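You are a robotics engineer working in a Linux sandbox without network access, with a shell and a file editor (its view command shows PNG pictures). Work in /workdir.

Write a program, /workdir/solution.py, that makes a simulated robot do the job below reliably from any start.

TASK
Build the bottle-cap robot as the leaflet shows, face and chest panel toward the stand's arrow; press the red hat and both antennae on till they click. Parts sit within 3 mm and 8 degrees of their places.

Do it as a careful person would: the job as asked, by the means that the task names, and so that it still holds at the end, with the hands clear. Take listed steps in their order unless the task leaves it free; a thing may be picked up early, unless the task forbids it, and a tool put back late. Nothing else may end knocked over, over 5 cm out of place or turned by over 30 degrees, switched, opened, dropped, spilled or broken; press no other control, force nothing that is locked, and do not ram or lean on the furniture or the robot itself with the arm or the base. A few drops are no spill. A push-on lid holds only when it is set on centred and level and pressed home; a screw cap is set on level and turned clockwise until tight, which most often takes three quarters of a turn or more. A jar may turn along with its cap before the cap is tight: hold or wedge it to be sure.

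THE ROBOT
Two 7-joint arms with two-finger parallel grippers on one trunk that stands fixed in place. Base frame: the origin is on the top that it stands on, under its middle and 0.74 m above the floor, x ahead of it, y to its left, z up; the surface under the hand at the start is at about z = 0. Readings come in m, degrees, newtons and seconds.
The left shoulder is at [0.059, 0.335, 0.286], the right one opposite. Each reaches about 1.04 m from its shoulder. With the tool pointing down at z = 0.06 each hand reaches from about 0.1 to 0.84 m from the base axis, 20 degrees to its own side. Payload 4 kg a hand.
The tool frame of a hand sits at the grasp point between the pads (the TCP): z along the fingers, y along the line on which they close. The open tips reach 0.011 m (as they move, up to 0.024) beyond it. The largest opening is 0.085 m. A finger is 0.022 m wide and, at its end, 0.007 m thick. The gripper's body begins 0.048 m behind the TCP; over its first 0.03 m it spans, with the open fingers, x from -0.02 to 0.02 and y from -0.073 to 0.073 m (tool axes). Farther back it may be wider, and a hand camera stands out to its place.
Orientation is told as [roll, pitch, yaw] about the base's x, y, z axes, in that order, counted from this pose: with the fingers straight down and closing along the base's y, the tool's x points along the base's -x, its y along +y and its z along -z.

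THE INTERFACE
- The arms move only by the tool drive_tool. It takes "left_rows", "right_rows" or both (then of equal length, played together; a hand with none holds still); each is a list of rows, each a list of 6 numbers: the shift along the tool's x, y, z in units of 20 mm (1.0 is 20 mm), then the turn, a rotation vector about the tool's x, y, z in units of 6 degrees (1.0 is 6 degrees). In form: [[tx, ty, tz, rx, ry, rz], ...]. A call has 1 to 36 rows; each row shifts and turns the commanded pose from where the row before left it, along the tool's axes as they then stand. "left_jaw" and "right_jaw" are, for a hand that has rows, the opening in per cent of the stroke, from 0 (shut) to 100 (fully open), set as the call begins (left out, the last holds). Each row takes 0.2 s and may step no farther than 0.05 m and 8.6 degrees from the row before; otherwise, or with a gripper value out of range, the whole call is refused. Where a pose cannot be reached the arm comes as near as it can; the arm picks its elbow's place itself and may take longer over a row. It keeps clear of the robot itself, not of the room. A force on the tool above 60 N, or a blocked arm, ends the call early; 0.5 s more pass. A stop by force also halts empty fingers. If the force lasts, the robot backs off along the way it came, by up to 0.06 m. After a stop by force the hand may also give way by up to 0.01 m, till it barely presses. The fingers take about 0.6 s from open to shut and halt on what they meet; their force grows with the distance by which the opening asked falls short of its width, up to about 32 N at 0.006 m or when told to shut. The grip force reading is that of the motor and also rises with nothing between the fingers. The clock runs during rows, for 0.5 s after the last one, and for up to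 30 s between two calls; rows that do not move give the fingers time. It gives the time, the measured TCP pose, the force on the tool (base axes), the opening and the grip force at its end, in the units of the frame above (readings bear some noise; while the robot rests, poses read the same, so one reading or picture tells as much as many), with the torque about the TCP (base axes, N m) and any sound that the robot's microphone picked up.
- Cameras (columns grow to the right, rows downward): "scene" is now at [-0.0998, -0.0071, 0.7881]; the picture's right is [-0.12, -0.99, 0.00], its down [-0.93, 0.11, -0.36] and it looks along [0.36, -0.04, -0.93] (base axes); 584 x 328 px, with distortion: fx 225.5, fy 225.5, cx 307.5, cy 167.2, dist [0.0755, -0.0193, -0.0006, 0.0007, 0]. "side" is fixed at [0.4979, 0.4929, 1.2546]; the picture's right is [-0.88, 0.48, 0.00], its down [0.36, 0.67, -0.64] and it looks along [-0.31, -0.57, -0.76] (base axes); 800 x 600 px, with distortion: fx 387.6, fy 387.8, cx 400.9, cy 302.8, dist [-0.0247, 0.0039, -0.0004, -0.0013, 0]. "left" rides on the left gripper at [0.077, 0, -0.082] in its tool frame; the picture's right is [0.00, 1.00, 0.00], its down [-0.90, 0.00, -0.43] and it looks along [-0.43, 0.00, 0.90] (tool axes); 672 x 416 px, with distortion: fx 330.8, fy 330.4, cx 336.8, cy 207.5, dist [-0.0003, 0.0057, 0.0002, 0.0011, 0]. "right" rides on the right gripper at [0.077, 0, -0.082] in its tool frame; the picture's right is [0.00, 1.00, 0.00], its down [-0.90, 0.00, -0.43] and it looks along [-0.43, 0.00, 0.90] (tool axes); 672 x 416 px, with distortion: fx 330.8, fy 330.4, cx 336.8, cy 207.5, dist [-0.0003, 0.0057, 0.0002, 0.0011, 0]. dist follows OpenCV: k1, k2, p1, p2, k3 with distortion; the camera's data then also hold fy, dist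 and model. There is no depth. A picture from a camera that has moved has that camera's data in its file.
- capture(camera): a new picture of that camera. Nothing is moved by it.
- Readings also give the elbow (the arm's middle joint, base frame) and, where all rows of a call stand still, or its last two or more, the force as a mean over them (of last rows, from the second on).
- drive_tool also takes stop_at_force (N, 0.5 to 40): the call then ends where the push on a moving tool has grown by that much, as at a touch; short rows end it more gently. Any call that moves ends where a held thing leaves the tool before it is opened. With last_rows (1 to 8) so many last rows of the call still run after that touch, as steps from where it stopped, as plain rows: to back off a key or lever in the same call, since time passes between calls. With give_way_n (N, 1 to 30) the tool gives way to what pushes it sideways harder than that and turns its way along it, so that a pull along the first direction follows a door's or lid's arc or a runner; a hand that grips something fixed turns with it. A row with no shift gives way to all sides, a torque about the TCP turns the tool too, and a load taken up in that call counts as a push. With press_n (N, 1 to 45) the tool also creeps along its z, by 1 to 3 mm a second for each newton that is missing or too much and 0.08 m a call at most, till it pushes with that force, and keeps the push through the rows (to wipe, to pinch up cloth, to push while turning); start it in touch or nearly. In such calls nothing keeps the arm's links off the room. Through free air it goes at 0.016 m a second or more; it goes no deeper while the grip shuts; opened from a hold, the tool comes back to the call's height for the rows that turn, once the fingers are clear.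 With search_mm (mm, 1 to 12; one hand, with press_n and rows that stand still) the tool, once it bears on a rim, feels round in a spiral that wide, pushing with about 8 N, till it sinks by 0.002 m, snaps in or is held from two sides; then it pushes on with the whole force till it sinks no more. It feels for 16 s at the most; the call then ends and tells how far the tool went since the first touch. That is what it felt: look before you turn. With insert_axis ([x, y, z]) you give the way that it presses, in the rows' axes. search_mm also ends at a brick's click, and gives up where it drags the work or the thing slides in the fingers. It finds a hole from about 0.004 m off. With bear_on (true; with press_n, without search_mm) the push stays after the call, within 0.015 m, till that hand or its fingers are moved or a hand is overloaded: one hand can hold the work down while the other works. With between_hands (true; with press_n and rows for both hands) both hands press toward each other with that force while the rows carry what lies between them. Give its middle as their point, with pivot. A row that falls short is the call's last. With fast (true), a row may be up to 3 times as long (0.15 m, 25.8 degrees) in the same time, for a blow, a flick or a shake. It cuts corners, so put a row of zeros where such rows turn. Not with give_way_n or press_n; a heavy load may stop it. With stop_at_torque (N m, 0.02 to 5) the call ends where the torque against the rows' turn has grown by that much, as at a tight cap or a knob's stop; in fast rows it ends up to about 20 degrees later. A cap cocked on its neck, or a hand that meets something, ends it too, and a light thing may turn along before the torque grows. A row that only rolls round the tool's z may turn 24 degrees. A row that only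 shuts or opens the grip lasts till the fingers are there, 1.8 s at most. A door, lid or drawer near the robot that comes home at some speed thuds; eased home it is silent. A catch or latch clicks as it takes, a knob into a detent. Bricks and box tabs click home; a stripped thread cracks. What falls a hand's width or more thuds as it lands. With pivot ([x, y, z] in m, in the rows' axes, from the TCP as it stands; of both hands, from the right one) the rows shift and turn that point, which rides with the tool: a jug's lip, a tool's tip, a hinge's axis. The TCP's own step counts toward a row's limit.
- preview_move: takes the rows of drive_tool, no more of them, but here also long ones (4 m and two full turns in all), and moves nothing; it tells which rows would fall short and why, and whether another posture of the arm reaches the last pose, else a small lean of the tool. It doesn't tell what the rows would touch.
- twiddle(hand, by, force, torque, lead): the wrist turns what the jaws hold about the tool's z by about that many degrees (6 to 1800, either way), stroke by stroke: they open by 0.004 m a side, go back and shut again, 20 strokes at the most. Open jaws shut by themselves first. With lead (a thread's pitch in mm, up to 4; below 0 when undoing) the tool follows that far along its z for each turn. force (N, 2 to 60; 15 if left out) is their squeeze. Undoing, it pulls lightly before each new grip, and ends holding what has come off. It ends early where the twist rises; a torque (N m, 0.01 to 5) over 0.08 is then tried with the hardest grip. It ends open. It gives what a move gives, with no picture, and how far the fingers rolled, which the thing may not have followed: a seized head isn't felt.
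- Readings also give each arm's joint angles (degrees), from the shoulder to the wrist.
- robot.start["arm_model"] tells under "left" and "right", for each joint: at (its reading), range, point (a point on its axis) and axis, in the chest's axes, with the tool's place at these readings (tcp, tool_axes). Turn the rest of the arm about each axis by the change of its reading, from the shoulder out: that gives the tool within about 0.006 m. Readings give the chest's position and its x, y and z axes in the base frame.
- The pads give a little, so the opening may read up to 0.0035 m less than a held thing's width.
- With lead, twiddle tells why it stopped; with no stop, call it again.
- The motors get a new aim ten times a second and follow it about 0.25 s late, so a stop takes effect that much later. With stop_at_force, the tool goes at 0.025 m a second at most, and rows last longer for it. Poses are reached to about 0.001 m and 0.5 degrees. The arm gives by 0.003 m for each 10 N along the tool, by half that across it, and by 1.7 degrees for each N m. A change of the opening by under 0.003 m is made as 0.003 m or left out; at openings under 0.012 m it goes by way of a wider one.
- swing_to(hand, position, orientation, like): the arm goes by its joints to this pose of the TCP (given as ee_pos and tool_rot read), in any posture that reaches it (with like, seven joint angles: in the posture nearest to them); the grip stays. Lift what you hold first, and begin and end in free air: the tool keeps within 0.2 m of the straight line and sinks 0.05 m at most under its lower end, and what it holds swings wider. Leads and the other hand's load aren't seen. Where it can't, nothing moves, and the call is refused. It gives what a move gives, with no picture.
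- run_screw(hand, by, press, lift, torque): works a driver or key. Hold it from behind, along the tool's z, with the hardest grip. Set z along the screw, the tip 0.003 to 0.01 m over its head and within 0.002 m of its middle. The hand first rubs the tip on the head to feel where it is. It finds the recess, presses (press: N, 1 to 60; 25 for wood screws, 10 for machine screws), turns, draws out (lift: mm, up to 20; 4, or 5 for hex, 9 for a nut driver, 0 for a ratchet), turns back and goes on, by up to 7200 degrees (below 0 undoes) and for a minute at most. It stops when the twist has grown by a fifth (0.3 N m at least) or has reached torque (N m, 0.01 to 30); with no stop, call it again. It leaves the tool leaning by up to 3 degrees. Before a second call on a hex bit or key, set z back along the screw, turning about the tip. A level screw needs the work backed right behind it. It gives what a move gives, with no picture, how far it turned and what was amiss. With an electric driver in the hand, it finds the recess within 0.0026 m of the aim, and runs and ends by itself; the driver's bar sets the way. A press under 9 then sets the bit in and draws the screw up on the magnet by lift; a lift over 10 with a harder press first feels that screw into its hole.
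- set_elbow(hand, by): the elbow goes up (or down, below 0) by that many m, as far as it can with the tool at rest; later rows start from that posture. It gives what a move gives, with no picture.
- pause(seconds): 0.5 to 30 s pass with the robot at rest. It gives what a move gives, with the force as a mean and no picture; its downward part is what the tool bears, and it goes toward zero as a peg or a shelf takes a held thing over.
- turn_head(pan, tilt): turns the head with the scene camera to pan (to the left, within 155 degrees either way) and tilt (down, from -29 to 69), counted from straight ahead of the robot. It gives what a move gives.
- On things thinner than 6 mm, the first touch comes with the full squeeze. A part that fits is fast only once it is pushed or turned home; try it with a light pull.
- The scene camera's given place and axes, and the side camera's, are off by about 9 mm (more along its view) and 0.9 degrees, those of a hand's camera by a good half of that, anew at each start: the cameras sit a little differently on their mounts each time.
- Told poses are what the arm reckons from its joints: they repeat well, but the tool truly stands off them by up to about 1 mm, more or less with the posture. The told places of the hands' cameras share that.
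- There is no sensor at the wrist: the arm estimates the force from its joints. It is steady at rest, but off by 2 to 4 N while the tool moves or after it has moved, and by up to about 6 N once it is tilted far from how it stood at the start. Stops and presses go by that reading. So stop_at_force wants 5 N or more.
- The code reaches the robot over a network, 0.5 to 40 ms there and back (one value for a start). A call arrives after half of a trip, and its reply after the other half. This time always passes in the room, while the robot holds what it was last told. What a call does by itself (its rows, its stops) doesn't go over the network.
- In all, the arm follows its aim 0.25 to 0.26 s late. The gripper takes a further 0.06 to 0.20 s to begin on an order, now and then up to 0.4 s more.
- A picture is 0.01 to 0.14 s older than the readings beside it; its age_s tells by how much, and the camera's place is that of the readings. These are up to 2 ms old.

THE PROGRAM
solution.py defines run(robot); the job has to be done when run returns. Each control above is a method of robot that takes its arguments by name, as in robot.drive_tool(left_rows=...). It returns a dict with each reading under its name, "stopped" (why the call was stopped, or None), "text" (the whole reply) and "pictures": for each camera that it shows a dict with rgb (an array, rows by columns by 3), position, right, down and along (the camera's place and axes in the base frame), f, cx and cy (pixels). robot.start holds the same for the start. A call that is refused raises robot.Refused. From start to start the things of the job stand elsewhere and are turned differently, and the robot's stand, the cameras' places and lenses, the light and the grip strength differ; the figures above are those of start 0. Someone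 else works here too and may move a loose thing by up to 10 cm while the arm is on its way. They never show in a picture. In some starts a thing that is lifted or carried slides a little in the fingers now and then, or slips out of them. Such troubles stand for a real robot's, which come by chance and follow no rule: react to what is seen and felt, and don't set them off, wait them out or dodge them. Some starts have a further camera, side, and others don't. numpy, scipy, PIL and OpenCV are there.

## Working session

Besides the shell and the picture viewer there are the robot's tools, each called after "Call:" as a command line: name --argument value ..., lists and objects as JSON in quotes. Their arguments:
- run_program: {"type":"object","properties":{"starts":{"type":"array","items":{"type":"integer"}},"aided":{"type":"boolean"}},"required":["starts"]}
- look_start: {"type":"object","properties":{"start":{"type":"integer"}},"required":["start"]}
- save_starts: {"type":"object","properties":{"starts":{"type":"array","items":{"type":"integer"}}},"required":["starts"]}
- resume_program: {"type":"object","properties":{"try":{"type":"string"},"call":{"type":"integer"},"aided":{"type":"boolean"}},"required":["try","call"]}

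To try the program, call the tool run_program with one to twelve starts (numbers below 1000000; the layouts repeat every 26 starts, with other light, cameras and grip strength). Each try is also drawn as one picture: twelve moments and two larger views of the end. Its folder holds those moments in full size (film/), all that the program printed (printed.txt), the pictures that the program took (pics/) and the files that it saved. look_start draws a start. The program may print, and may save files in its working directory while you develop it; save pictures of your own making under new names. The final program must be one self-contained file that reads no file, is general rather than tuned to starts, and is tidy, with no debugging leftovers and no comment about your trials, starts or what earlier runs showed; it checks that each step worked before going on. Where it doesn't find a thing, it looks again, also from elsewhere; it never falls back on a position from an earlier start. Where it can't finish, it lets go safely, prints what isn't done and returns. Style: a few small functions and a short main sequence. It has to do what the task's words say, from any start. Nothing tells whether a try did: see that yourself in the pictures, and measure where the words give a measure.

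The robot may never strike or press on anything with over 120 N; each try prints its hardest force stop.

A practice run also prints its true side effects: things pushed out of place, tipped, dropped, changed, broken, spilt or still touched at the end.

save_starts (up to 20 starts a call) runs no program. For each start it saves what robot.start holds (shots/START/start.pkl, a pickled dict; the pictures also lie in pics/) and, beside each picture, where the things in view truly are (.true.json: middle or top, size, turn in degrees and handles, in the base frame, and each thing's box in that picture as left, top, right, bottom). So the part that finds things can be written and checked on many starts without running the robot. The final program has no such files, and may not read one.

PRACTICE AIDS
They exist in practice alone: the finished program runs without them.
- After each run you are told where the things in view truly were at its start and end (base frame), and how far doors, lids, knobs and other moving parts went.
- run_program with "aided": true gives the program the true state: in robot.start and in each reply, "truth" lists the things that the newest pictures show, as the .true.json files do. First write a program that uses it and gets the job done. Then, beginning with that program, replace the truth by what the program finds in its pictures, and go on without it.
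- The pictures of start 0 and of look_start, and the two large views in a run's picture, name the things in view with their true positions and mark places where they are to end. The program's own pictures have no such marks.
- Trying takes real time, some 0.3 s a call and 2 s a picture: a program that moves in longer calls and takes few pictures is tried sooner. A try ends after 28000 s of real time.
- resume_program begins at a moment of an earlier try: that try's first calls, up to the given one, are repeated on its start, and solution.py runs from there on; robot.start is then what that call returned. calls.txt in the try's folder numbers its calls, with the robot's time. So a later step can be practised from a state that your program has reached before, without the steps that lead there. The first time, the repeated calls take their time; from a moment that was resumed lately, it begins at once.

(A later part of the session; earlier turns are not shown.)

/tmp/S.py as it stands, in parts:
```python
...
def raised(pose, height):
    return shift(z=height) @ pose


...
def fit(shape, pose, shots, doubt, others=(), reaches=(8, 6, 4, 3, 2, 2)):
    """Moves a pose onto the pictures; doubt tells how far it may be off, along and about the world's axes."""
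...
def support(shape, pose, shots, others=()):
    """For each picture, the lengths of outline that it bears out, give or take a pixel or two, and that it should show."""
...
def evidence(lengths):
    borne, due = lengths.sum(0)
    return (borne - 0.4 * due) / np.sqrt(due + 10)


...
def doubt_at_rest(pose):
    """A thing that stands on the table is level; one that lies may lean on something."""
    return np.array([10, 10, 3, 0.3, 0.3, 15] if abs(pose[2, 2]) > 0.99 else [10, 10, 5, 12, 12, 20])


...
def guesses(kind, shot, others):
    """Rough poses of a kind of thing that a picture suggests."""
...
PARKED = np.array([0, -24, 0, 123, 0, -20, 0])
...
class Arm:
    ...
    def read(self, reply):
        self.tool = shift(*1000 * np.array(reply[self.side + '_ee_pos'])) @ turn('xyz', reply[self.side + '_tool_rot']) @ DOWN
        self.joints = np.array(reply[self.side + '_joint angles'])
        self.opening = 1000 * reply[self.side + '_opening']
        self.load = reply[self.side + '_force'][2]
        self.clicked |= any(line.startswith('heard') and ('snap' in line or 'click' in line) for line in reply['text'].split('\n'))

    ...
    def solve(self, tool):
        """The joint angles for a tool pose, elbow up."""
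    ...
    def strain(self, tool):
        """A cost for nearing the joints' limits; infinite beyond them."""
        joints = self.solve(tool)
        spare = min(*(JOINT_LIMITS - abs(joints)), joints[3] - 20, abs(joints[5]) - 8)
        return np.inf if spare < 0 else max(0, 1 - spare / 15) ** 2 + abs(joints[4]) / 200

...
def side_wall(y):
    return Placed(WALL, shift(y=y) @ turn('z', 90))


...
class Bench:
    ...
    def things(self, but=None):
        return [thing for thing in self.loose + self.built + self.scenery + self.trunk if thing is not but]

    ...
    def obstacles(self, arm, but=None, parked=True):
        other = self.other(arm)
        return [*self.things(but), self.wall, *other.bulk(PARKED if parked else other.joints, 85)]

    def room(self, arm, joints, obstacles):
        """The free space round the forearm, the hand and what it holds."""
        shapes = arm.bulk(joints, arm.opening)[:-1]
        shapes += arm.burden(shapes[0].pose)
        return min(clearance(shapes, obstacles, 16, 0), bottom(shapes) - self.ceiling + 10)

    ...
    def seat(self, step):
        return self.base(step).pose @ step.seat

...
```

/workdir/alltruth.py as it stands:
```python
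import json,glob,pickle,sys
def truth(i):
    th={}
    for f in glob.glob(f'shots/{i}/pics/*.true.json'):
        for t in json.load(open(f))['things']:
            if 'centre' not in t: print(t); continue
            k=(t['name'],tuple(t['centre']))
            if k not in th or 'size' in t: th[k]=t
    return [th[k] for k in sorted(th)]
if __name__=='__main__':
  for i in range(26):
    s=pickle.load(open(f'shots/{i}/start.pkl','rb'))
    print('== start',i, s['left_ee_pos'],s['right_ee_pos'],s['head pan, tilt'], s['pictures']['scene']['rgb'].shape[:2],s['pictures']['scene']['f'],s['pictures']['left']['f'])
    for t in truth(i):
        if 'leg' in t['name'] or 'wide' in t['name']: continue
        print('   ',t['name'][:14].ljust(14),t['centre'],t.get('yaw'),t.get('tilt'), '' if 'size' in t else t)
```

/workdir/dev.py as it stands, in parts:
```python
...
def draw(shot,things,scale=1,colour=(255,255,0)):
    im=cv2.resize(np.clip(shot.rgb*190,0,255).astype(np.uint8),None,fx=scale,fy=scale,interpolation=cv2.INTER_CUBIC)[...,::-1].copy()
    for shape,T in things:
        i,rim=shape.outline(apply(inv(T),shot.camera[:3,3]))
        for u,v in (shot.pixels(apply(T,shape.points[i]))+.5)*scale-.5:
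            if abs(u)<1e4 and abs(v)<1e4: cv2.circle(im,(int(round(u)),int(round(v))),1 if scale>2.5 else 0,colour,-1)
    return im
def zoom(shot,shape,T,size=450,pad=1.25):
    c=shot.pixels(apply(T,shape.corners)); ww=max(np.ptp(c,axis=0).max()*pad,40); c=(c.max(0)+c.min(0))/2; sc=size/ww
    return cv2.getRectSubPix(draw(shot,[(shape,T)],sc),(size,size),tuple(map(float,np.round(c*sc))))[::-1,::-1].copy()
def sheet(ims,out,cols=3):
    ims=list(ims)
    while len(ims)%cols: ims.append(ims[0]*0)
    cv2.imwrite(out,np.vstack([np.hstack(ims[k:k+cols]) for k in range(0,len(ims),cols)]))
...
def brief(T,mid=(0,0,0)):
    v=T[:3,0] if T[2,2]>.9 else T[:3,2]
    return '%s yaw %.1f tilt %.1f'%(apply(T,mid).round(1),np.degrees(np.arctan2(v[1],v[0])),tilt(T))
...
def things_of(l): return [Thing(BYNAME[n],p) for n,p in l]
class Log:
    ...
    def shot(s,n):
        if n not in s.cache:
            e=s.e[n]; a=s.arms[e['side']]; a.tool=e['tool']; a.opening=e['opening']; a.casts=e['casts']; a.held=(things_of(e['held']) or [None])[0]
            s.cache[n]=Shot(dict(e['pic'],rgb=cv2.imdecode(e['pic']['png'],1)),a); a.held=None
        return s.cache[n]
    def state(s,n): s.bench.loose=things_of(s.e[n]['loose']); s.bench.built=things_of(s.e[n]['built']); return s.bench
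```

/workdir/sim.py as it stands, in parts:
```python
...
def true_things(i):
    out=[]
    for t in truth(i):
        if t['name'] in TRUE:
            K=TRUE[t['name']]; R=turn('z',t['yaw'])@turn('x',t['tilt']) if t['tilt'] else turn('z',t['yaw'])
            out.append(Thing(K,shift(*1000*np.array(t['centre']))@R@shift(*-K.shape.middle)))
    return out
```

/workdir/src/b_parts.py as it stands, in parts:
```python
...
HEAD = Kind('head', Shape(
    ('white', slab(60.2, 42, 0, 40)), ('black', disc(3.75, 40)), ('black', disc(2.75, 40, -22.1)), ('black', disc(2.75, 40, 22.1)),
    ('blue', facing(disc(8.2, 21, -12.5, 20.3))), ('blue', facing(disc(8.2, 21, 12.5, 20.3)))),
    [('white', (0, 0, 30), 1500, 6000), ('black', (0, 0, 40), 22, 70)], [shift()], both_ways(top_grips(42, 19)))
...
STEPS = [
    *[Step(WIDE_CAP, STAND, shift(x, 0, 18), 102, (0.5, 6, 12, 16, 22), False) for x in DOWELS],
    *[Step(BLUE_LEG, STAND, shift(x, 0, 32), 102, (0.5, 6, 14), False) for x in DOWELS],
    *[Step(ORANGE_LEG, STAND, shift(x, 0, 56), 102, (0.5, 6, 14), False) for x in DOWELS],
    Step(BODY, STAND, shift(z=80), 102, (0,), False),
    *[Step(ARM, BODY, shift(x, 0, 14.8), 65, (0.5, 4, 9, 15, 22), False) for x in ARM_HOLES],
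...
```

```bash
cd /workdir && ls runs | tail -4 && cut -c1-170 runs/010_start0/log.txt | sed -n '1,200p' | grep -v '^       ' | head -130
```

```text
009_start4
010_start0
010_start1
010_start4
[50 87s #13] calibrated right 5 [ 70.42   0.26 -78.88] stand [307.1  37.7   0. ] yaw 0.3 tilt 0.3
[68 126s #18] calibrated left 5 [ 80.06  -0.42 -88.98] stand [307.5  36.   -0. ] yaw -0.2 tilt 0.0
[68 126s #18] review [0, 1, 2, 3, 4, 5, 6, 7, 8, 9, 10, 11, 12, 13, 14, 15, 16, 17] None missing ['head']
[68 126s #18] tray [ 285.6 -297.5    0. ] yaw -89.0 tilt 0.0
[68 126s #18] ==== STEP 1 wide cap
[68 126s #18] TAKE wide cap left cost 3.2 [323.2 164.1   9.7] yaw 1.4 tilt 0.1 tilt 0/0 w 38.0 open 52.0
[78 157s #21] review [18, 19, 20] wide cap missing ['head']
[80 160s #21]   push short 0.1 [-0.  0.  0.] z 31.2 load 2.7 open 52.4
[82 162s #21] taken, opening 38.0
[91 170s #24] locate [21, 22, 23] ['stand']
[91 170s #24] held moved [ 0.1  0.2 -0.8] [-0.1  0.  -0. ] 0.76/53 0.85/53 0.85/53
[94 173s #24]   push short 0.5 [-0.1  0.4  0.3] z 123.3 load 2.9 open 38.0
[95 176s #24]   push short 0.2 [ 0.  -0.1  0.2] z 61.2 load 1.9 open 38.0
[102 183s #26] locate [24, 25] ['stand']
[102 183s #26] in place True [24, 25] [-1.1  0.4 -0.5] [ 0.1 -0.2 -0.8] 0.65/55 0.77/53
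[102 183s #26] ==== STEP 2 wide cap
[102 183s #26] TAKE wide cap left cost 3.4 [324.9 243.1  11.8] yaw -2.5 tilt 0.0 tilt 15/15 w 38.0 open 52.0
[113 206s #29] review [26, 27, 28] wide cap missing ['head', 'wide cap']
[113 206s #29] SNAG the wide cap is not where it was
[122 225s #32] review [29, 30, 31] None missing ['head']
[122 225s #32] TAKE wide cap left cost 4.0 [281.8 302.3   8.7] yaw 2.4 tilt 0.0 tilt 15/15 w 38.0 open 52.0
[132 238s #35] review [32, 33, 34] wide cap missing ['head']
[134 241s #35]   push short 0.4 [-0.3  0.3  0.1] z 33.4 load 1.7 open 52.0
[136 244s #35] taken, opening 36.8
[146 253s #38] locate [35, 36, 37] ['stand']
[146 253s #38] held moved [-0.6  0.2  0.6] [-0.3  1.4 -0.1] 0.83/52 0.80/52 0.69/52
[149 256s #38]   push short 0.5 [-0.1 -0.4 -0.2] z 126.5 load 2.7 open 36.8
[150 259s #38]   push short 0.3 [-0.2 -0.1 -0.2] z 60.5 load 2.8 open 36.8
[157 266s #40] locate [38, 39] ['stand']
[157 266s #40] in place True [38, 39] [-0.6 -0.2 -1. ] [-0.1 -0.2 -1.3] 0.54/53 0.68/53
[157 266s #40] ==== STEP 3 blue leg piece
[157 266s #40] TAKE blue leg piece right cost 2.0 [222.8 161.5  13.8] yaw -0.9 tilt 0.3 tilt 0/0 w 30.0 open 44.0
[172 290s #43] review [40, 41, 42] blue leg piece missing ['head']
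[174 293s #43]   push short 0.4 [ 0.2 -0.3  0. ] z 37.0 load 1.5 open 43.9
[176 296s #43] taken, opening 29.2
[185 306s #46] locate [43, 44, 45] ['stand']
[185 306s #46] held moved [-0.5  0.1  0.3] [-0.2 -1.8  0. ] 0.90/50 0.89/50 0.81/50
[188 309s #46]   push short 1.8 [0.9 0.2 1.5] z 131.9 load 3.1 open 29.2
[189 312s #46]   push short 0.8 [ 0.2 -0.3 -0.7] z 66.2 load -0.2 open 29.2
[196 318s #48] locate [46, 47] ['stand']
[196 318s #48] in place True [46, 47] [-0.4 -0.  -0.6] [-0.6 -0.8 -1.1] 0.86/60 0.66/56
[196 318s #48] ==== STEP 4 blue leg piece
[196 318s #48] TAKE blue leg piece right cost 2.4 [228.6 302.3  16.6] yaw 0.7 tilt 0.4 tilt 0/0 w 30.0 open 44.0
[206 331s #51] review [48, 49, 50] blue leg piece missing ['head']
[208 335s #51]   push short 0.6 [0.4 0.3 0.4] z 37.0 load -0.2 open 43.2
[210 337s #51] taken, opening 29.2
[219 348s #54] locate [51, 52, 53] ['stand']
[219 348s #54] held moved [-1.1  0.   0.2] [-0.5 -2.2 -0.1] 0.86/50 0.85/50 0.85/50
[222 351s #54]   push short 1.0 [ 0.7 -0.5  0.7] z 130.5 load 0.8 open 29.2
[223 354s #54]   push short 0.7 [-0.3 -0.5 -0.3] z 66.0 load 1.3 open 29.2
[230 360s #56] locate [54, 55] ['stand']
[230 360s #56] in place True [54, 55] [-0.3 -0.3  0.8] [-0.9 -0.9  0.6] 0.89/60 0.72/56
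[230 360s #56] ==== STEP 5 orange leg piece
[230 360s #56] TAKE orange leg piece right cost 2.2 [226.2 232.8  16. ] yaw -7.1 tilt 0.5 tilt 1/0 w 30.0 open 44.0
[240 371s #59] review [56, 57, 58] orange leg piece missing ['head']
[242 374s #59]   push short 0.6 [ 0.4 -0.3  0.2] z 36.8 load 0.0 open 43.2
[244 377s #59] taken, opening 29.7
[253 385s #62] locate [59, 60, 61] ['stand']
[253 385s #62] held moved [-0.7  0.1  0.4] [ 0.1 -1.9  0. ] 0.84/54 0.81/54 0.81/54
[256 388s #62]   push short 0.9 [ 0.3 -0.4  0.7] z 130.3 load 0.7 open 29.7
[257 390s #62]   push short 0.4 [0.1 0.4 0.1] z 90.2 load 0.0 open 29.7
[264 396s #64] locate [62, 63] ['stand']
[264 396s #64] in place True [62, 63] [-0.3  0.5  0.4] [-1.3 -0.4  1.1] 0.84/65 0.75/61
[264 396s #64] ==== STEP 6 orange leg piece
[264 396s #64] TAKE orange leg piece right cost 3.4 [231.4 372.5  16.6] yaw 8.4 tilt 0.5 tilt 15/15 w 30.0 open 44.0
[274 408s #67] review [64, 65, 66] orange leg piece missing ['head']
[276 412s #67]   push short 0.4 [-0.3  0.2 -0.2] z 38.7 load 2.9 open 43.7
[278 414s #67] taken, opening 28.8
[287 428s #70] locate [67, 68, 69] ['stand']
[287 428s #70] held moved [-0.5  0.1 -0.1] [ 0.2 -2.8 -0. ] 0.76/51 0.80/51 0.74/51
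[290 431s #70]   push short 1.0 [0.7 0.2 0.7] z 132.2 load 0.9 open 28.8
[291 433s #70]   push short 0.9 [-0.2  0.7  0.4] z 92.4 load -0.1 open 28.8
[298 439s #72] locate [70, 71] ['stand']
[298 439s #72] in place True [70, 71] [-0.3  0.1 -0.2] [-0.7 -0.6 -0.3] 0.87/62 0.81/60
[298 439s #72] ==== STEP 7 body
[298 439s #72] TAKE body right cost 1.7 [ 332.4 -234.9   67.6] yaw -88.5 tilt 0.6 tilt 15/15 w 42.0 open 56.0
[308 462s #75] review [72, 73, 74] body missing ['head']
[310 469s #75]   push short 1.5 [-0.5 -1.4  0.1] z 71.4 load 1.0 open 55.9
[312 472s #75] taken, opening 42.1
[321 480s #78] locate [75, 76, 77] ['stand']
[321 480s #78] held moved [-1.3 -0.  -0.3] [ 0.1  0.1 -0.2] 0.58/248 0.59/248 0.60/248
[324 484s #78]   push short 0.6 [ 0.1 -0.2 -0.6] z 163.0 load 0.0 open 42.1
[325 486s #78]   push short 0.5 [0.4 0.3 0.1] z 147.7 load 0.7 open 42.1
[332 492s #80] locate [78, 79] []
[332 492s #80] in place True [78, 79] [ 0.6 -0.  -0.4] [-0.1 -0.1  0.1] 0.70/289 0.51/308
[332 492s #80] ==== STEP 8 arm
[332 492s #80] TAKE arm left cost 2.4 [ 227.9 -184.2   36. ] yaw 7.6 tilt 0.2 tilt 0/0 w 28.0 open 42.0
[346 511s #83] review [80, 81, 82] arm missing ['head']
[348 514s #83]   push short 0.3 [-0.1 -0.1  0.3] z 80.6 load 2.9 open 42.1
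[350 516s #83] taken, opening 27.1
[363 535s #86] locate [83, 84, 85] ['stand', 'body']
[363 535s #86] held moved [-0.2 -0.  -0.1] [0.5 0.3 0. ] 0.70/57 0.61/57 0.80/57
[366 538s #86]   push short 0.2 [-0.1 -0.1  0.1] z 215.3 load 1.1 open 27.1
[367 540s #86]   push short 0.8 [ 0.2  0.3 -0.7] z 174.3 load 2.4 open 27.1
[374 546s #88] locate [86, 87] ['stand', 'body']
[374 546s #88] in place True [86, 87] [ 0.2 -0.  -1.3] [-0.3 -0.3 -0.2] 0.70/40 0.88/24
[374 546s #88] ==== STEP 9 arm
[374 546s #88] TAKE arm right cost 3.9 [ 252.7 -335.8   13. ] yaw -17.3 tilt 79.6 tilt 20/60 w 28.0 open 42.0
[388 569s #91] review [88, 89, 90] arm missing ['head']
[390 574s #91]   push short 0.4 [ 0.4 -0.1 -0.1] z 38.5 load -0.3 open 42.1
[392 576s #91] taken, opening 27.1
[404 594s #94] locate [91, 92, 93] ['stand', 'body']
[404 594s #94] held moved [ 2.9 -0.1  9.1] [ 0.  18.3  0. ] 0.67/17 0.73/17 0.68/17
[409 600s #94]   push short 0.2 [ 0.2 -0.   0.1] z 211.7 load 2.1 open 27.1
[410 602s #94]   push short 1.0 [ 0.1 -0.7  0.7] z 183.1 load 2.3 open 27.1
[411 603s #94]     drive_tool ['heard: thud'] None
[417 608s #96] locate [94, 95] ['stand', 'body']
[417 608s #96] in place False [94, 95] [-1.   0.  -0.1] [-0.1 -0.1 -0. ] 0.07/25 0.06/45
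[422 617s #97] locate [95, 96] ['stand', 'body']
[422 617s #97] in place False [95, 96] [-1.6 -0.3 -0.9] [ 0.2 -0.   0.1] 0.04/40 0.05/57
[425 624s #98] locate [96, 97] ['stand', 'body']
[425 624s #98] in place False [96, 97] [ 0.2  0.2 -0.2] [0.2 0.2 0.1] 0.04/62 0.06/62
[430 636s #99] SNAG the arm is not in its place
[444 662s #102] review [99, 100, 101] None missing ['head']
[444 662s #102] TAKE arm left cost 6.7 [389.3 -93.3   8.8] yaw 123.4 tilt 80.2 tilt 16/5 w 28.0 open 42.0
[458 678s #105] review [102, 103, 104] arm missing ['head']
[462 683s #105]   push short 0.5 [ 0.1 -0.3  0.4] z 38.9 load 3.5 open 41.2
[464 686s #105] taken, opening 26.5
[464 686s #105] LAY DOWN
[468 698s #105]     drive_tool [] stopped in row 6 (left hand): the force on the tool changed by as much as was asked; the commanded pose now lies on the row's line, as f
[468 698s #105]   push short 2.2 [0.1 0.3 2.2] z 44.2 load 3.7 open 26.5
[470 700s #105] TAKE arm right cost 4.6 [ 305.  -256.8   16.9] yaw -88.9 tilt 79.7 tilt 35/45 w 28.0 open 42.0
[470 700s #105] SNAG the left arm has no free way
[470 700s #105] TAKE arm right cost 4.6 [ 305.  -256.8   16.9] yaw -88.9 tilt 79.7 tilt 35/45 w 28.0 open 42.0
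[470 700s #105] SNAG the left arm has no free way
[470 700s #105] TAKE arm right cost 4.6 [ 305.  -256.8   16.9] yaw -88.9 tilt 79.7 tilt 35/45 w 28.0 open 42.0
[470 700s #105] SNAG the left arm has no free way
[470 700s #105] TAKE arm right cost 4.6 [ 305.  -256.8   16.9] yaw -88.9 tilt 79.7 tilt 35/45 w 28.0 open 42.0
[470 700s #105] SNAG the left arm has no free way
[470 700s #105] TAKE arm right cost 4.6 [ 305.  -256.8   16.9] yaw -88.9 tilt 79.7 tilt 35/45 w 28.0 open 42.0
```

```bash
cd /workdir && cat > lg.sh <<'E'
#!/bin/bash
# lg.sh run from to : log lines of steps from..to
awk -v a=$2 -v b=${3:-$2} '/==== STEP/{s=$6} s>=a && s<=b' runs/$1/log.txt | cut -c1-${W:-150} | uniq
E
chmod +x lg.sh; tail -22 runs/010_start0/log.txt | cut -c1-150 | tail -16; echo; ./lg.sh 010_start1 8 9 | grep -v '^       ' | head -60; echo; ./lg.sh 010_start4 1 | head -60; head -22 runs/010_start4/log.txt | cut -c1-150
```

```text
    withdraw(bench)
    ~~~~~~~~^^^^^^^
  File "solution.py", line 1248, in withdraw
    bench.use(arm)
    ~~~~~~~~~^^^^^
  File "solution.py", line 767, in use
    self.go(other, other.frames(PARKED)[-1])
    ~~~~~~~^^^^^^^^^^^^^^^^^^^^^^^^^^^^^^^^^
  File "solution.py", line 798, in go
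    start, end = self.route(arm, goal, obstacles)
                 ~~~~~~~~~~^^^^^^^^^^^^^^^^^^^^^^
  File "solution.py", line 789, in route
    raise Snag(f'the {arm.side} arm has no free way')
<run_path>.Snag: the left arm has no free way

[470 700s #105] END cpu 58 pictures 105

[313 462s #74] ==== STEP 8 arm
[313 462s #74] TAKE arm right cost 2.7 [ 278.1 -301.4   33.8] yaw 18.5 tilt 0.1 tilt 15/15 w 28.0 open 42.0
[323 478s #77] review [74, 75, 76] arm missing ['head']
[325 482s #77]   push short 0.8 [-0.1  0.8 -0.2] z 80.3 load 3.6 open 42.2
[327 484s #77] taken, opening 27.8
[339 502s #80] locate [77, 78, 79] ['stand', 'body']
[339 502s #80] held moved [-10.7  -0.   -2.8] [ -0.  -21.4  -0. ] 0.77/16 0.72/16 0.82/16
[344 509s #80]   push short 0.4 [-0.1 -0.2 -0.3] z 218.5 load 2.1 open 27.8
[345 516s #80]   push short 2.0 [1.4 0.3 1.5] z 180.1 load 6.4 open 27.8
[346 518s #80]     drive_tool ['heard: thud'] None
[352 523s #82] locate [80, 81] ['stand', 'body']
[352 523s #82] in place False [80, 81] [ 1.4 -1.6 -0.1] [ 0.2  0.2 -0. ] 0.14/24 0.04/27
[358 533s #83] locate [81, 82] ['stand', 'body']
[358 533s #83] in place False [81, 82] [ 0.1  0.  -2.4] [ 0.3  0.1 -0. ] 0.03/20 0.10/57
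[361 540s #84] locate [82, 83] ['stand', 'body']
[361 540s #84] in place False [82, 83] [ 0.6 -0.1 -1.5] [ 0.3 -0.2 -0.1] 0.05/57 0.13/54
[366 552s #85] SNAG the arm is not in its place
[367 553s #85] TAKE arm right cost 6.0 [ 288.4 -531.5   13.4] yaw -156.8 tilt 78.0 tilt 3/5 w 28.0 open 42.0
[380 575s #88] review [85, 86, 87] arm missing ['head', 'arm']
[382 579s #88]   push short 0.5 [-0.5 -0.   0.2] z 43.9 load 3.1 open 42.5
[384 581s #88] taken, opening 26.6
[384 581s #88] LAY DOWN
[386 585s #88]     drive_tool [] stopped in row 3 (right hand): the force on the tool changed by as much as was asked; the commanded pose now lies on 
[386 585s #88]   push short 26.4 [-0.2  0.2 26.4] z 68.4 load 0.7 open 26.6
[388 587s #88] TAKE arm right cost 3.8 [ 355.4 -444.7   41. ] yaw -89.4 tilt 79.5 tilt 20/60 w 28.0 open 42.0
[398 596s #91] review [88, 89, 90] arm missing ['arm']
[398 596s #91] SNAG the arm is not where it was
[398 596s #91] TAKE arm right cost 4.0 [ 333.3 -430.6   15.6] yaw -98.6 tilt 80.0 tilt 5/75 w 28.0 open 42.0
[408 607s #94] review [91, 92, 93] arm missing ['arm']
[410 610s #94]   push short 0.6 [-0.1 -0.3 -0.5] z 38.6 load 1.6 open 42.5
[412 613s #94] taken, opening 27.8
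[426 631s #97] locate [94, 95, 96] ['stand', 'body']
[426 631s #97] held moved [-0.3  0.3 11.8] [-0.1 20.4 -0.1] 0.77/20 0.72/20 0.73/20
[431 637s #97]   push short 0.5 [-0.4 -0.   0.2] z 211.7 load 3.9 open 27.8
[432 638s #97]   push short 1.0 [-0.6  0.3  0.7] z 183.0 load 4.6 open 27.8
[433 640s #97]     drive_tool ['heard: thud'] None
[439 645s #99] locate [97, 98] ['stand', 'body']
[439 645s #99] in place False [97, 98] [ 1.   0.2 -0. ] [-0.1  0.   0. ] 0.04/27 0.05/41
[444 657s #100] locate [98, 99] ['stand', 'body']
[444 657s #100] in place False [98, 99] [ 0.8 -0.  -0.7] [-0.3 -0.2  0. ] 0.05/35 0.07/56
[447 663s #101] locate [99, 100] ['stand', 'body']
[447 663s #101] in place False [99, 100] [ 0.7 -0.9 -0.3] [-0.2 -0.4 -0.1] 0.06/55 0.12/53
[452 676s #102] SNAG the arm is not in its place
[463 693s #105] review [102, 103, 104] None missing ['arm']
[463 693s #105] TAKE arm left cost 4.3 [439.3   7.3   7.2] yaw 169.3 tilt 78.3 tilt 3/75 w 28.0 open 42.0
[476 716s #108] review [105, 106, 107] arm missing []
[478 719s #108]   push short 0.7 [-0.3  0.7  0.2] z 34.9 load 2.2 open 43.3
[480 722s #108] taken, opening 27.8
[493 745s #110]     swing_to [] stopped (left hand): the force on the tool passed its limit at 63 N (the readings are from after the stop); the comman
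[493 745s #110] SNAG the left arm was held up
[509 766s #113] locate [110, 111, 112] ['stand', 'body']
[509 766s #113] held moved [  1.7   0.2 -14.2] [ -0.1 -22.6  -0.7] 0.81/66 0.60/66 0.47/66
[510 768s #113] SNAG the left arm will not go there: it found no way there; nothing moved
[510 768s #113] LAY DOWN
[510 768s #113] SNAG the left arm has no free way
[510 768s #113] LAY DOWN
[510 768s #113] SNAG the left arm has no free way
[510 768s #113] LAY DOWN
[510 768s #113] SNAG the left arm has no free way
[510 768s #113] LAY DOWN

[65 121s #18] ==== STEP 1 wide cap
[65 121s #18] TAKE wide cap left cost 3.1 [300.   67.1  10.7] yaw -0.2 tilt 0.0 tilt 0/0 w 38.0 open 52.0
[75 152s #21] review [18, 19, 20] wide cap missing []
       wide cap [308.5 -13.6  11.3] yaw 1.9 tilt 0.1 sup 0.46/72
       wide cap [300.   65.1  12.1] yaw 0.6 tilt 0.1 sup 0.72/210
[77 155s #21]   push short 0.8 [-0.6  0.4 -0.4] z 31.5 load 0.1 open 52.5
[79 157s #21] taken, opening 37.4
[88 168s #24] locate [21, 22, 23] ['stand']
       stand [ 270.9 -184.5    1.4] yaw 163.9 tilt 0.3 0.83/267 0.84/270 0.80/182
[88 168s #24] held moved [-0.2  0.1 -1.1] [-0.5  0.8  0. ] 0.77/52 0.75/52 0.76/52
[91 171s #24]   push short 0.3 [-0.1 -0.1  0.3] z 123.4 load 1.9 open 37.4
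[92 174s #24]   push short 1.1 [-0.1 -0.8 -0.7] z 60.4 load 0.2 open 37.4
[99 180s #26] locate [24, 25] ['stand']
       stand [ 270.9 -184.3    0.7] yaw 163.8 tilt 0.3 0.82/275 0.84/270
[99 180s #26] in place False [24, 25] [-0.5  0.1 -0.7] [-0.1  0.  -0.5] 0.33/55 0.34/53
[102 183s #27] locate [25, 26] ['stand']
       stand [ 270.9 -184.2    1.4] yaw 163.8 tilt 0.3 0.83/271 0.79/279
[102 183s #27] in place False [25, 26] [-0.4 -0.4 -1.7] [-0.1 -0.1 -0. ] 0.37/50 0.35/56
[107 191s #28] locate [26, 27] ['stand']
       stand [ 270.  -183.3    0.7] yaw 163.8 tilt 0.3 0.74/276 0.79/317
[107 191s #28] in place False [26, 27] [-0.3 -0.5 -3.4] [ 0.1 -0.1 -0.5] 0.50/36 0.33/34
[112 204s #29] SNAG the wide cap is not in its place
[112 204s #29] TAKE wide cap left cost 3.3 [308.5 -13.6  11.3] yaw 1.9 tilt 0.1 tilt 0/0 w 38.0 open 52.0
[124 223s #32] review [29, 30, 31] wide cap missing ['wide cap']
       wide cap [307.4 -14.   12.2] yaw 1.2 tilt 0.1 sup 0.71/210
[126 226s #32]   push short 0.3 [-0.2 -0.1  0.2] z 32.2 load 0.7 open 51.4
[128 228s #32] taken, opening 37.4
[137 240s #35] locate [32, 33, 34] ['stand']
       stand [ 271.  -184.7    1.4] yaw 163.7 tilt 0.3 0.82/266 0.83/269 0.75/185
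[137 240s #35] held moved [-0.1  0.1 -0.5] [-0.7  0.7  0. ] 0.76/53 0.73/53 0.77/53
[140 243s #35]   push short 0.2 [-0.1 -0.1 -0.1] z 123.7 load -0.3 open 37.4
[141 246s #35]   push short 0.7 [ 0.3 -0.3 -0.6] z 61.2 load 0.6 open 37.4
[148 252s #37] locate [35, 36] ['stand']
       stand [ 271.2 -184.6    1. ] yaw 163.6 tilt 0.3 0.75/274 0.82/271
[148 252s #37] in place False [35, 36] [ 0.1 -0.1 10.5] [-0.2 -0.4 -1.2] 0.49/56 0.46/54
[151 255s #38] locate [36, 37] ['stand']
       stand [ 271.1 -184.7    1.4] yaw 163.5 tilt 0.3 0.80/271 0.72/279
[151 255s #38] in place False [36, 37] [-0.7 -0.9  6.4] [-0.2 -0.2  1.2] 0.45/50 0.17/57
[156 263s #39] locate [37, 38] ['stand']
       stand [ 270.1 -183.7    0.7] yaw 163.6 tilt 0.3 0.70/278 0.79/317
[156 263s #39] in place False [37, 38] [-0.  -0.1  3. ] [ 0.1  0.1 -0.7] 0.14/59 0.14/58
[161 276s #40] SNAG the wide cap is not in its place
[174 301s #43] review [40, 41, 42] None missing ['wide cap']
       head [ 333.7 -550.8   23.8] yaw -90.1 tilt 0.1 sup 0.55/56
       arm [ 229.6 -351.8   33.9] yaw -25.5 tilt 0.0 sup 0.90/83
       arm [ 251.8 -591.3   14.7] yaw 161.2 tilt 79.5 sup 0.52/4
       orange leg piece [192.1 179.9  16.7] yaw 0.5 tilt 0.0 sup 0.85/54
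       antenna [ 112.7 -614.     5.9] yaw 40.6 tilt 89.9 sup 0.00/0
       antenna [ 225.5 -548.5    9. ] yaw -54.5 tilt 91.8 sup 0.41/48
       body [ 334.8 -404.9   65.5] yaw -89.4 tilt 0.1 sup 0.66/566
       blue leg piece [209.1 -26.6  12.3] yaw 6.4 tilt 0.2 sup 0.92/122
       blue leg piece [194.5 113.8  12.8] yaw -15.0 tilt 0.3 sup 0.96/71
       orange leg piece [202.1  43.3  13.1] yaw 6.1 tilt 0.1 sup 0.94/71
       neck cap [289.4 159.3   6.8] yaw -2.3 tilt 0.0 sup 0.95/63
       hat [ 161.3 -536.5    5.1] yaw -1.3 tilt 0.0 sup 0.99/34
[183 320s #46] review [43, 44, 45] None missing ['wide cap']
       head [ 333.7 -550.8   23.8] yaw -90.1 tilt 0.1 sup 0.00/0
       arm [ 229.6 -351.8   33.9] yaw -25.5 tilt 0.0 sup 0.90/75
       arm [ 251.8 -591.3   14.7] yaw 161.2 tilt 79.5 sup 0.00/0
       orange leg piece [192.1 179.9  16.7] yaw 0.5 tilt 0.0 sup 0.84/57
[47 82s #13] calibrated right 5 [ 77.9   -1.97 -74.18] stand [ 270.6 -183.3    0. ] yaw 164.5 tilt 0.1
[65 121s #18] calibrated left 5 [ 75.75   0.22 -85.54] stand [ 270.7 -183.5   -0. ] yaw 163.8 tilt 0.3
[65 121s #18] review [0, 1, 2, 3, 4, 5, 6, 7, 8, 9, 10, 11, 12, 13, 14, 15, 16, 17] None missing []
       body [ 333.9 -403.7   67.2] yaw -89.8 tilt 0.4 sup 0.60/1818
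       head [ 333.7 -550.8   23.8] yaw -90.1 tilt 0.1 sup 0.75/445
       arm [ 229.6 -351.8   33.9] yaw -25.5 tilt 0.0 sup 0.87/443
       arm [ 251.8 -591.3   14.7] yaw 161.2 tilt 79.5 sup 0.86/183
       wide cap [308.5 -13.6  11.3] yaw 1.9 tilt 0.1 sup 0.88/734
       wide cap [300.   67.1  10.7] yaw -0.2 tilt 0.0 sup 0.86/495
       blue leg piece [210.  -26.5  14.7] yaw 4.9 tilt 0.2 sup 0.82/697
       blue leg piece [196.6 112.   15.8] yaw -18.4 tilt 0.0 sup 0.88/260
       orange leg piece [203.9  41.1  16.1] yaw 7.8 tilt 0.1 sup 0.80/494
       orange leg piece [192.1 179.9  16.7] yaw 0.5 tilt 0.0 sup 0.86/108
       neck cap [292.6 154.8  10.8] yaw 0.6 tilt 0.0 sup 0.90/170
       hat [ 159.8 -532.1    9.3] yaw -0.1 tilt 0.0 sup 0.83/52
       antenna [ 112.7 -614.     5.9] yaw 40.6 tilt 89.9 sup 0.90/63
       antenna [ 225.5 -548.5    9. ] yaw -54.5 tilt 91.8 sup 0.65/103
[65 121s #18] tray [ 285.7 -466.4    0. ] yaw -89.5 tilt 0.0
[65 121s #18] ==== STEP 1 wide cap
[65 121s #18] TAKE wide cap left cost 3.1 [300.   67.1  10.7] yaw -0.2 tilt 0.0 tilt 0/0 w 38.0 open 52.0
[75 152s #21] review [18, 19, 20] wide cap missing []
       wide cap [308.5 -13.6  11.3] yaw 1.9 tilt 0.1 sup 0.46/72
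```

```bash
cd /workdir && cat > vw.py <<'E'
"""vw.py out run:n[:mode] ... ; mode h = zoom on held, f = full, sN = zoom on seat of step N"""
from dev import *
logs={}; ims=[]; SZ=int(os.environ.get('SZ',400))
for a in sys.argv[2:]:
    r,n,*m=a.split(':'); n=int(n); m=m[0] if m else 'f'
    L=logs.get(r) or logs.setdefault(r,Log(r)); sh=L.shot(n); b=L.state(n); e=L.e[n]
    if m=='h':
        t=things_of(e['held'])[0]; im=zoom(sh,t.shape,e['tool']@t.pose,SZ,2.0)
    elif m[0]=='s':
        st=STEPS[int(m[1:])-1]; im=zoom(sh,st.kind.shape,b.seat(st),SZ,1.8)
    else:
        im=draw(sh,[(t.shape,t.pose) for t in b.loose+b.built]+[(t.shape,e['tool']@t.pose) for t in things_of(e['held'])] if m=='f' else [])[::-1,::-1].copy()
    cv2.putText(im,a,(4,14),0,.45,(0,0,255),1); ims.append(im)
sheet(ims,'v/%s.png'%sys.argv[1],int(os.environ.get('COLS',4 if ims[0].shape[0]==ims[0].shape[1] else 2)))
E
python3 vw.py a 010_start0:93:h 010_start1:79:h 010_start1:96:h 010_start1:112:h 010_start4:24:s1 010_start4:25:s1 010_start4:26:s1 010_start0:85:h
```

```text
(no output)
```

View /workdir/v/a.png

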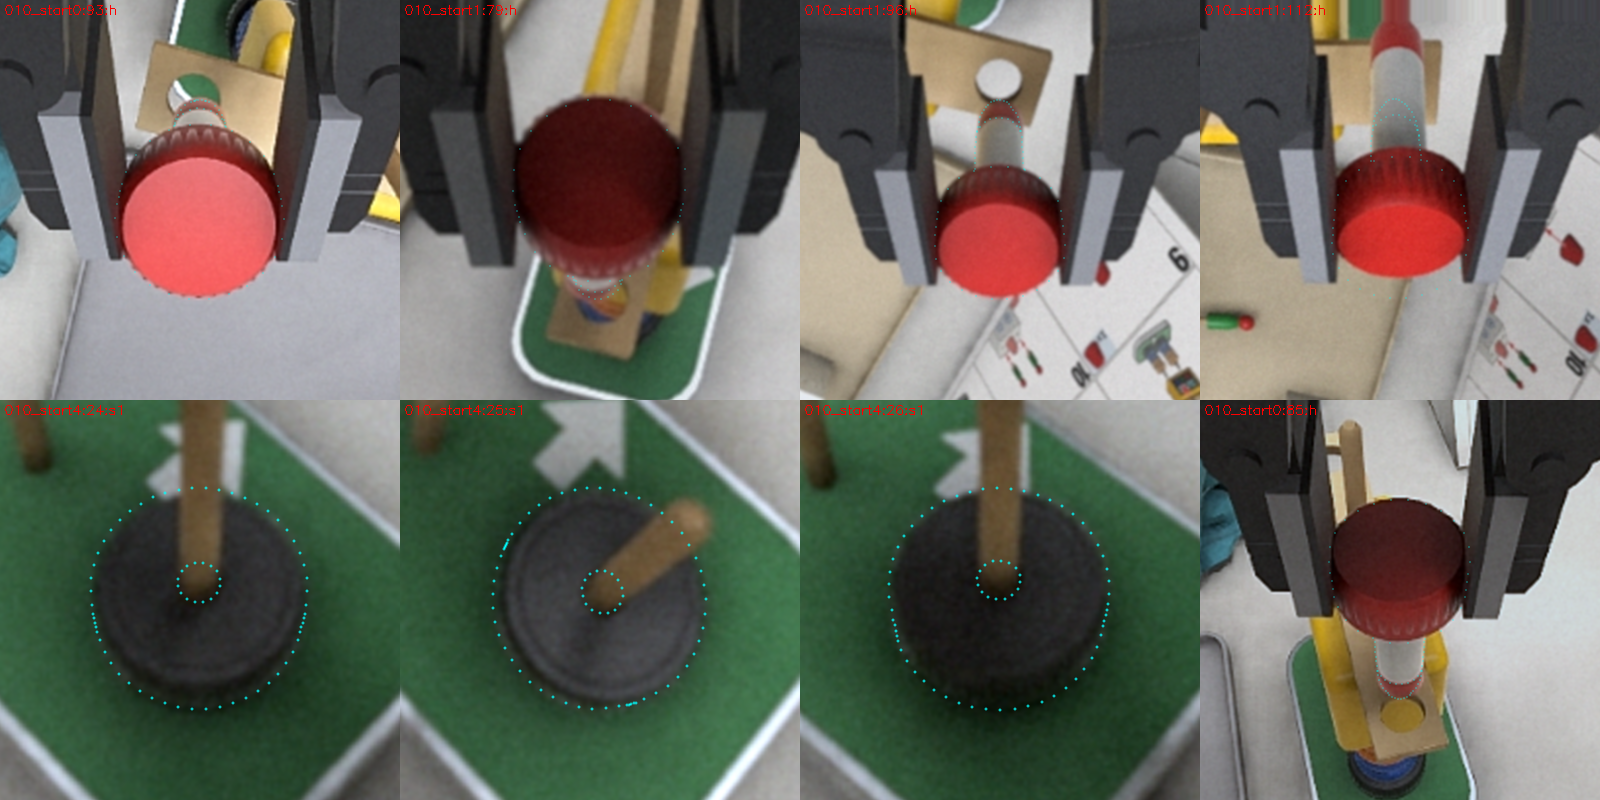

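```bash
cd /workdir && grep -h '^       stand' runs/010_start0/log.txt | cut -c8-50 | awk '{printf "%s %s %s | ", $2,$3,$(NF>6?6:5)}' | cut -c1-900; echo; cat > t10.py <<'E'
from dev import *
for r,lo,hi in (('010_start1',485,496),('010_start4',None,None)):
    L=Log(r)
    if lo is None: lo,hi=len(L.trace)-4,len(L.trace)
    for i in range(lo,hi):
        n,k,v=L.trace[i]
        if n in('swing_to','drive_tool'):
            print(i+1,n,np.round(k.get('position',[]),3),np.round(k.get('like',[])),'->',np.round(v['left_ee_pos'],3),np.round(v['left_joint angles']),np.round(v['left_force']),(v['stopped'] or '')[:60])
    print(np.round(v['right_ee_pos'],3),v['right_joint angles'])
E
python3 t10.py; grep -n 'stopped\|SNAG' runs/010_start4/log.txt | tail -4 | cut -c1-250
```

```text
[306.8 36.4 -0.0 | [307.1 36.3 -0.1 | [306.8 36.6 -0.3 | [306.1 36.4 -0.2 | [306. 37.9 0.2 | [305.2 38. 0.2 | [305. 38.3 0.2 | [303.8 38.5 0.3 | [304.2 39.1 0.3 | [303.7 39.2 -0.1 | [303.2 38.6 yaw | [302.1 38.7 -0.1 | [304.1 38.7 yaw | [304.1 38.7 yaw | [303. 37.8 -0.6 | [303. 37.4 -0.6 | [302.9 39.5 -0.1 | [302.5 40.4 0.5 | [302.6 40.3 0.5 | [302.9 39.8 0.7 | 

488 drive_tool [] [] -> [ 0.42 -0.09  0.18] [  38.   49.   20.  130. -123.   87.  169.] [-1. -2.  1.] 
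491 drive_tool [] [] -> [ 0.42 -0.09  0.23] [  39.   40.   22.  130. -120.   81.  163.] [ 0. -1.  1.] 
492 swing_to [0.28 0.04 0.04] [ 37.  40.  16. 130. -78.  44. 120.] -> [0.28 0.04 0.04] [ 35.  39.  14. 130. -76.  42. 119.] [ 1. -1. -2.] 
493 swing_to [ 0.38  0.18 -0.  ] [ 35.  40.  11. 130. -35.   7.  77.] -> [0.29 0.1  0.03] [ 25.  35.   2. 137. -77.  24. 124.] [-1.  1.  3.] stopped (left hand): the force on the tool passed its limit 
494 drive_tool [] [] -> [0.29 0.1  0.07] [ 30.  27.   8. 135. -62.  29. 107.] [-2. -2.  2.] 
495 drive_tool [] [] -> [0.29 0.1  0.22] [ 38.   6.  16. 123. -30.  53.  69.] [-0. -2.  2.] 
496 swing_to [0.45 0.15 0.15] [ 36.  16.  11. 129.  -4.  11.  45.] -> [0.45 0.15 0.15] [ 37.  16.  12. 129.  -7.  11.  48.] [-1. -1.  0.] 
[ 0.5  -0.33  0.68] [-0.4, -24.0, 0.0, 123.1, 1.2, -20.2, -1.1]
333 swing_to [0.44 0.09 0.45] [ 31. -17.  -1. 121.  -0.  17.  12.] -> [0.25 0.03 0.32] [ 58. -10.   0. 119.  -0.  46.  20.] [1. 1. 2.] stopped (left hand): the arm was blocked (upper arm on somet
334 swing_to [0.46 0.11 0.47] [ 29. -17.   0. 121.  -0.  13.  10.] -> [0.31 0.03 0.34] [ 53. -10.   2. 119.   0.  38.  18.] [ 1.  1. -1.] stopped (left hand): the arm was blocked (upper arm on somet
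335 swing_to [0.48 0.13 0.49] [ 26. -17.   1. 121.   0.   9.   9.] -> [0.36 0.03 0.36] [ 47.  -9.   1. 118.   2.  31.  13.] [-1.  0.  0.] stopped (left hand): the arm was blocked (upper arm on somet
336 swing_to [0.5  0.33 0.68] [ -0. -24.   0. 123.   0. -20.   0.] -> [0.43 0.05 0.41] [ 36. -10.  -2. 118.   4.  20.   6.] [1. 1. 0.] stopped (left hand): the arm was blocked (upper arm on somet
[ 0.5  -0.33  0.68] [-1.4, -23.9, -0.7, 123.0, 1.3, -20.0, -2.0]
268:[335 629s #87]     swing_to [] stopped (left hand): the arm was blocked (upper arm on something outside); the commanded pose is now the measured one
269:[335 629s #87] SNAG the left arm was held up
270:[336 632s #87]     swing_to [] stopped (left hand): the arm was blocked (upper arm on something outside); the commanded pose is now the measured one
271:[336 632s #87] SNAG the left arm was held up
```

```bash
cd /workdir && cat > t11.py <<'E'
from dev import *
from sim import true_things
ims=[]
for r in sys.argv[1:]:
    L=Log(r); shots=[L.shot(n) for n in range(18)]; T=true_things(L.no%26); H=[t for t in T if t.kind is HEAD][0]; b=L.state(18)
    others=[t for t in b.things() if getattr(t,'kind',None) is not HEAD]
    p=fit(HEAD.shape,H.pose,shots,doubt_at_rest(H.pose),others); l=support(HEAD.shape,p,shots,others)
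    print(r,brief(p),[(n,round(a/d,2),round(d)) for n,(a,d) in enumerate(l) if d>5],evidence(l))
    for n,(a,d) in enumerate(l):
        if d>30:
            g=[q for q in guesses(HEAD,shots[n],others) if norm(q[:2,3]-p[:2,3])<25]; print('  ',n,[brief(q) for q in g[::2]])
            ims.append(zoom(shots[n],HEAD.shape,p,266,1.7))
sheet(ims[:12],'v/a.png',6)
E
python3 t11.py 010_start0 010_start1
```

```text
010_start0 [ 334.9 -382.1    3.4] yaw -89.2 tilt 0.1 [(4, np.float64(0.82), 54), (5, np.float64(0.91), 96), (6, np.float64(0.93), 94)] 7.654819484289772
   4 []
   5 []
   6 []
010_start1 [ 382.7 -500.3    4.2] yaw -89.8 tilt 0.2 [(4, np.float64(0.69), 84), (5, np.float64(0.78), 101), (6, np.float64(0.85), 100), (7, np.float64(0.66), 118), (8, np.float64(0.5), 32), (10, np.float64(0.72), 22), (17, np.float64(0.64), 69)] 7.201437547152812
   4 []
   5 []
   6 []
   7 []
   8 []
   17 []
```

View /workdir/v/a.png

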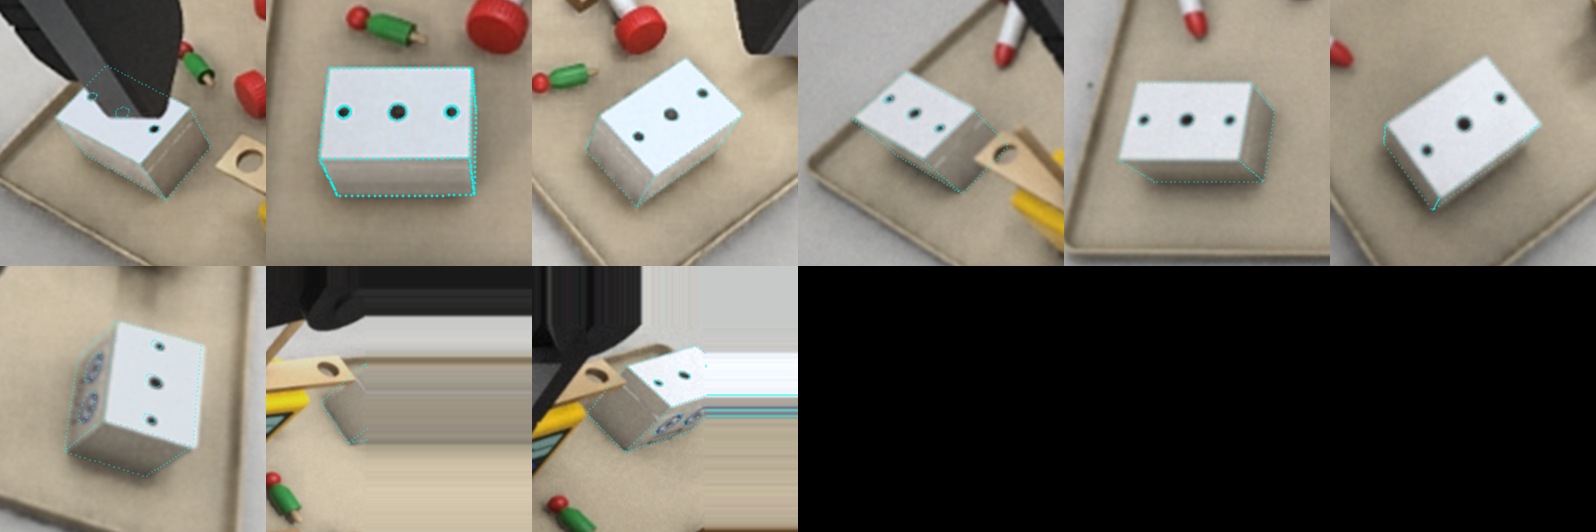

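```bash
cd /workdir && cat > t12.py <<'E'
from dev import *
for r in ('010_start0','010_start1'):
    L=Log(r); b=L.state(len(L.e)-1); v=[t[2] for t in L.trace if 'left_ee_pos' in t[2]][-1]
    for a in b.arms: a.read(v)
    b.ceiling=14; b.wall=side_wall(max([450]+[x.middle[1]+190 for x in things_of(L.e[18]['loose'])]))
    a=b.arms[1]; print(brief(a.tool),a.joints,a.solve(a.tool),[round(a.strain(raised(a.tool,h)),1) for h in (0,10,30,60,100,200)])
    ob=b.obstacles(a,parked=False); print([round(b.room(a,q,ob)) for q in np.linspace(a.joints,PARKED,15)])
    for i,(n,k,v) in list(enumerate(L.trace))[-6:]:
        if 'left_ee_pos' in v: print(i,n,np.round(v['left_ee_pos'],3),np.round(v['left_joint angles']))
L=Log('010_start4')
for i,(n,k,v) in list(enumerate(L.trace))[-12:-3]:
    if 'left_ee_pos' in v: print(i,n,np.round(v['left_ee_pos'],3),np.round(v['left_joint angles']),v['left_elbow'],(v['stopped'] or '')[:50])
E
python3 t12.py
```

```text
[ 305.1 -276.9   73.5] yaw 92.3 tilt 175.3 [68.6 63.7  0.2 43.   1.4 77.7 20. ] [68.73 63.73  0.   42.92  1.56 77.81 19.78] [np.float64(0.0), np.float64(0.0), np.float64(0.0), np.float64(0.0), np.float64(0.0), inf]
[16, 16, 3, -29, -40, 3, 16, 0, -13, -15, -6, 15, 16, 16, 16]
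464 drive_tool [ 0.37 -0.08  0.12] [ 59.  36.  -4.  94.  23.  48. 163.]
465 swing_to [ 0.3  -0.28  0.12] [69. 62.  1. 39.  1. 84. 20.]
466 drive_tool [ 0.3  -0.28  0.07] [69. 64.  0. 43.  1. 78. 20.]
467 drive_tool [ 0.3  -0.28  0.04] [69. 66.  0. 44.  1. 74. 20.]
468 drive_tool [ 0.3  -0.28  0.04] [69. 66.  0. 44.  1. 74. 20.]
469 drive_tool [ 0.3  -0.28  0.07] [69. 64.  0. 43.  1. 78. 20.]
[ 388.  -135.6  233.4] yaw -79.4 tilt 104.6 [ 29.6  37.8  -3.1 130.3  50.3 -66.   -8.3] [ 32.1   37.65   0.   130.39  50.34 -67.5   -9.52] [np.float64(0.3), np.float64(0.3), np.float64(0.3), np.float64(0.3), np.float64(0.3), np.float64(0.5)]
[16, 16, 16, 16, 16, 16, 16, 16, 16, 16, 16, 16, 16, 16, 16]
504 drive_tool [ 0.41 -0.09  0.23] [ 22.  39.  -1. 130.  60. -69. -10.]
505 swing_to [ 0.39 -0.14  0.23] [ 29.  39.  -4. 130.  50. -66.  -7.]
506 drive_tool [ 0.39 -0.14  0.22] [ 30.  40.  -3. 130.  50. -68.  -6.]
507 pause [ 0.39 -0.14  0.22] [ 30.  40.  -3. 130.  50. -68.  -6.]
509 drive_tool [ 0.39 -0.14  0.23] [ 30.  38.  -3. 130.  50. -66.  -8.]
324 drive_tool [0.08 0.12 0.22] [ 80.  -7.  -3. 130.  -0.  57.  29.] [0.055, 0.3852, 0.7032] 
325 pause [0.08 0.12 0.22] [ 80.  -8.  -3. 130.  -0.  57.  29.] [0.055, 0.3852, 0.7032] 
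327 drive_tool [0.08 0.12 0.26] [ 79. -10.  -3. 124.  -1.  66.  30.] [0.0518, 0.3991, 0.701] stopped in row 4 (left hand): the arm was blocked 
328 drive_tool [0.08 0.12 0.27] [ 79. -10.  -3. 121.  -1.  71.  30.] [0.0518, 0.3991, 0.701] stopped in row 3 (left hand): the arm was blocked 
329 drive_tool [0.08 0.12 0.29] [ 79. -10.  -4. 118.  -1.  75.  30.] [0.0518, 0.3991, 0.701] stopped in row 3 (left hand): the arm was blocked 
330 swing_to [0.13 0.08 0.29] [ 69.  -9.  -4. 118.  -1.  64.  27.] [0.0401, 0.3969, 0.7011] stopped (left hand): the arm was blocked (upper ar
331 swing_to [0.2  0.04 0.3 ] [ 63. -10.  -1. 119.  -1.  54.  24.] [0.033, 0.395, 0.7011] stopped (left hand): the arm was blocked (upper ar
332 swing_to [0.25 0.03 0.32] [ 58. -10.   0. 119.  -0.  46.  20.] [0.0271, 0.3929, 0.7009] stopped (left hand): the arm was blocked (upper ar
```

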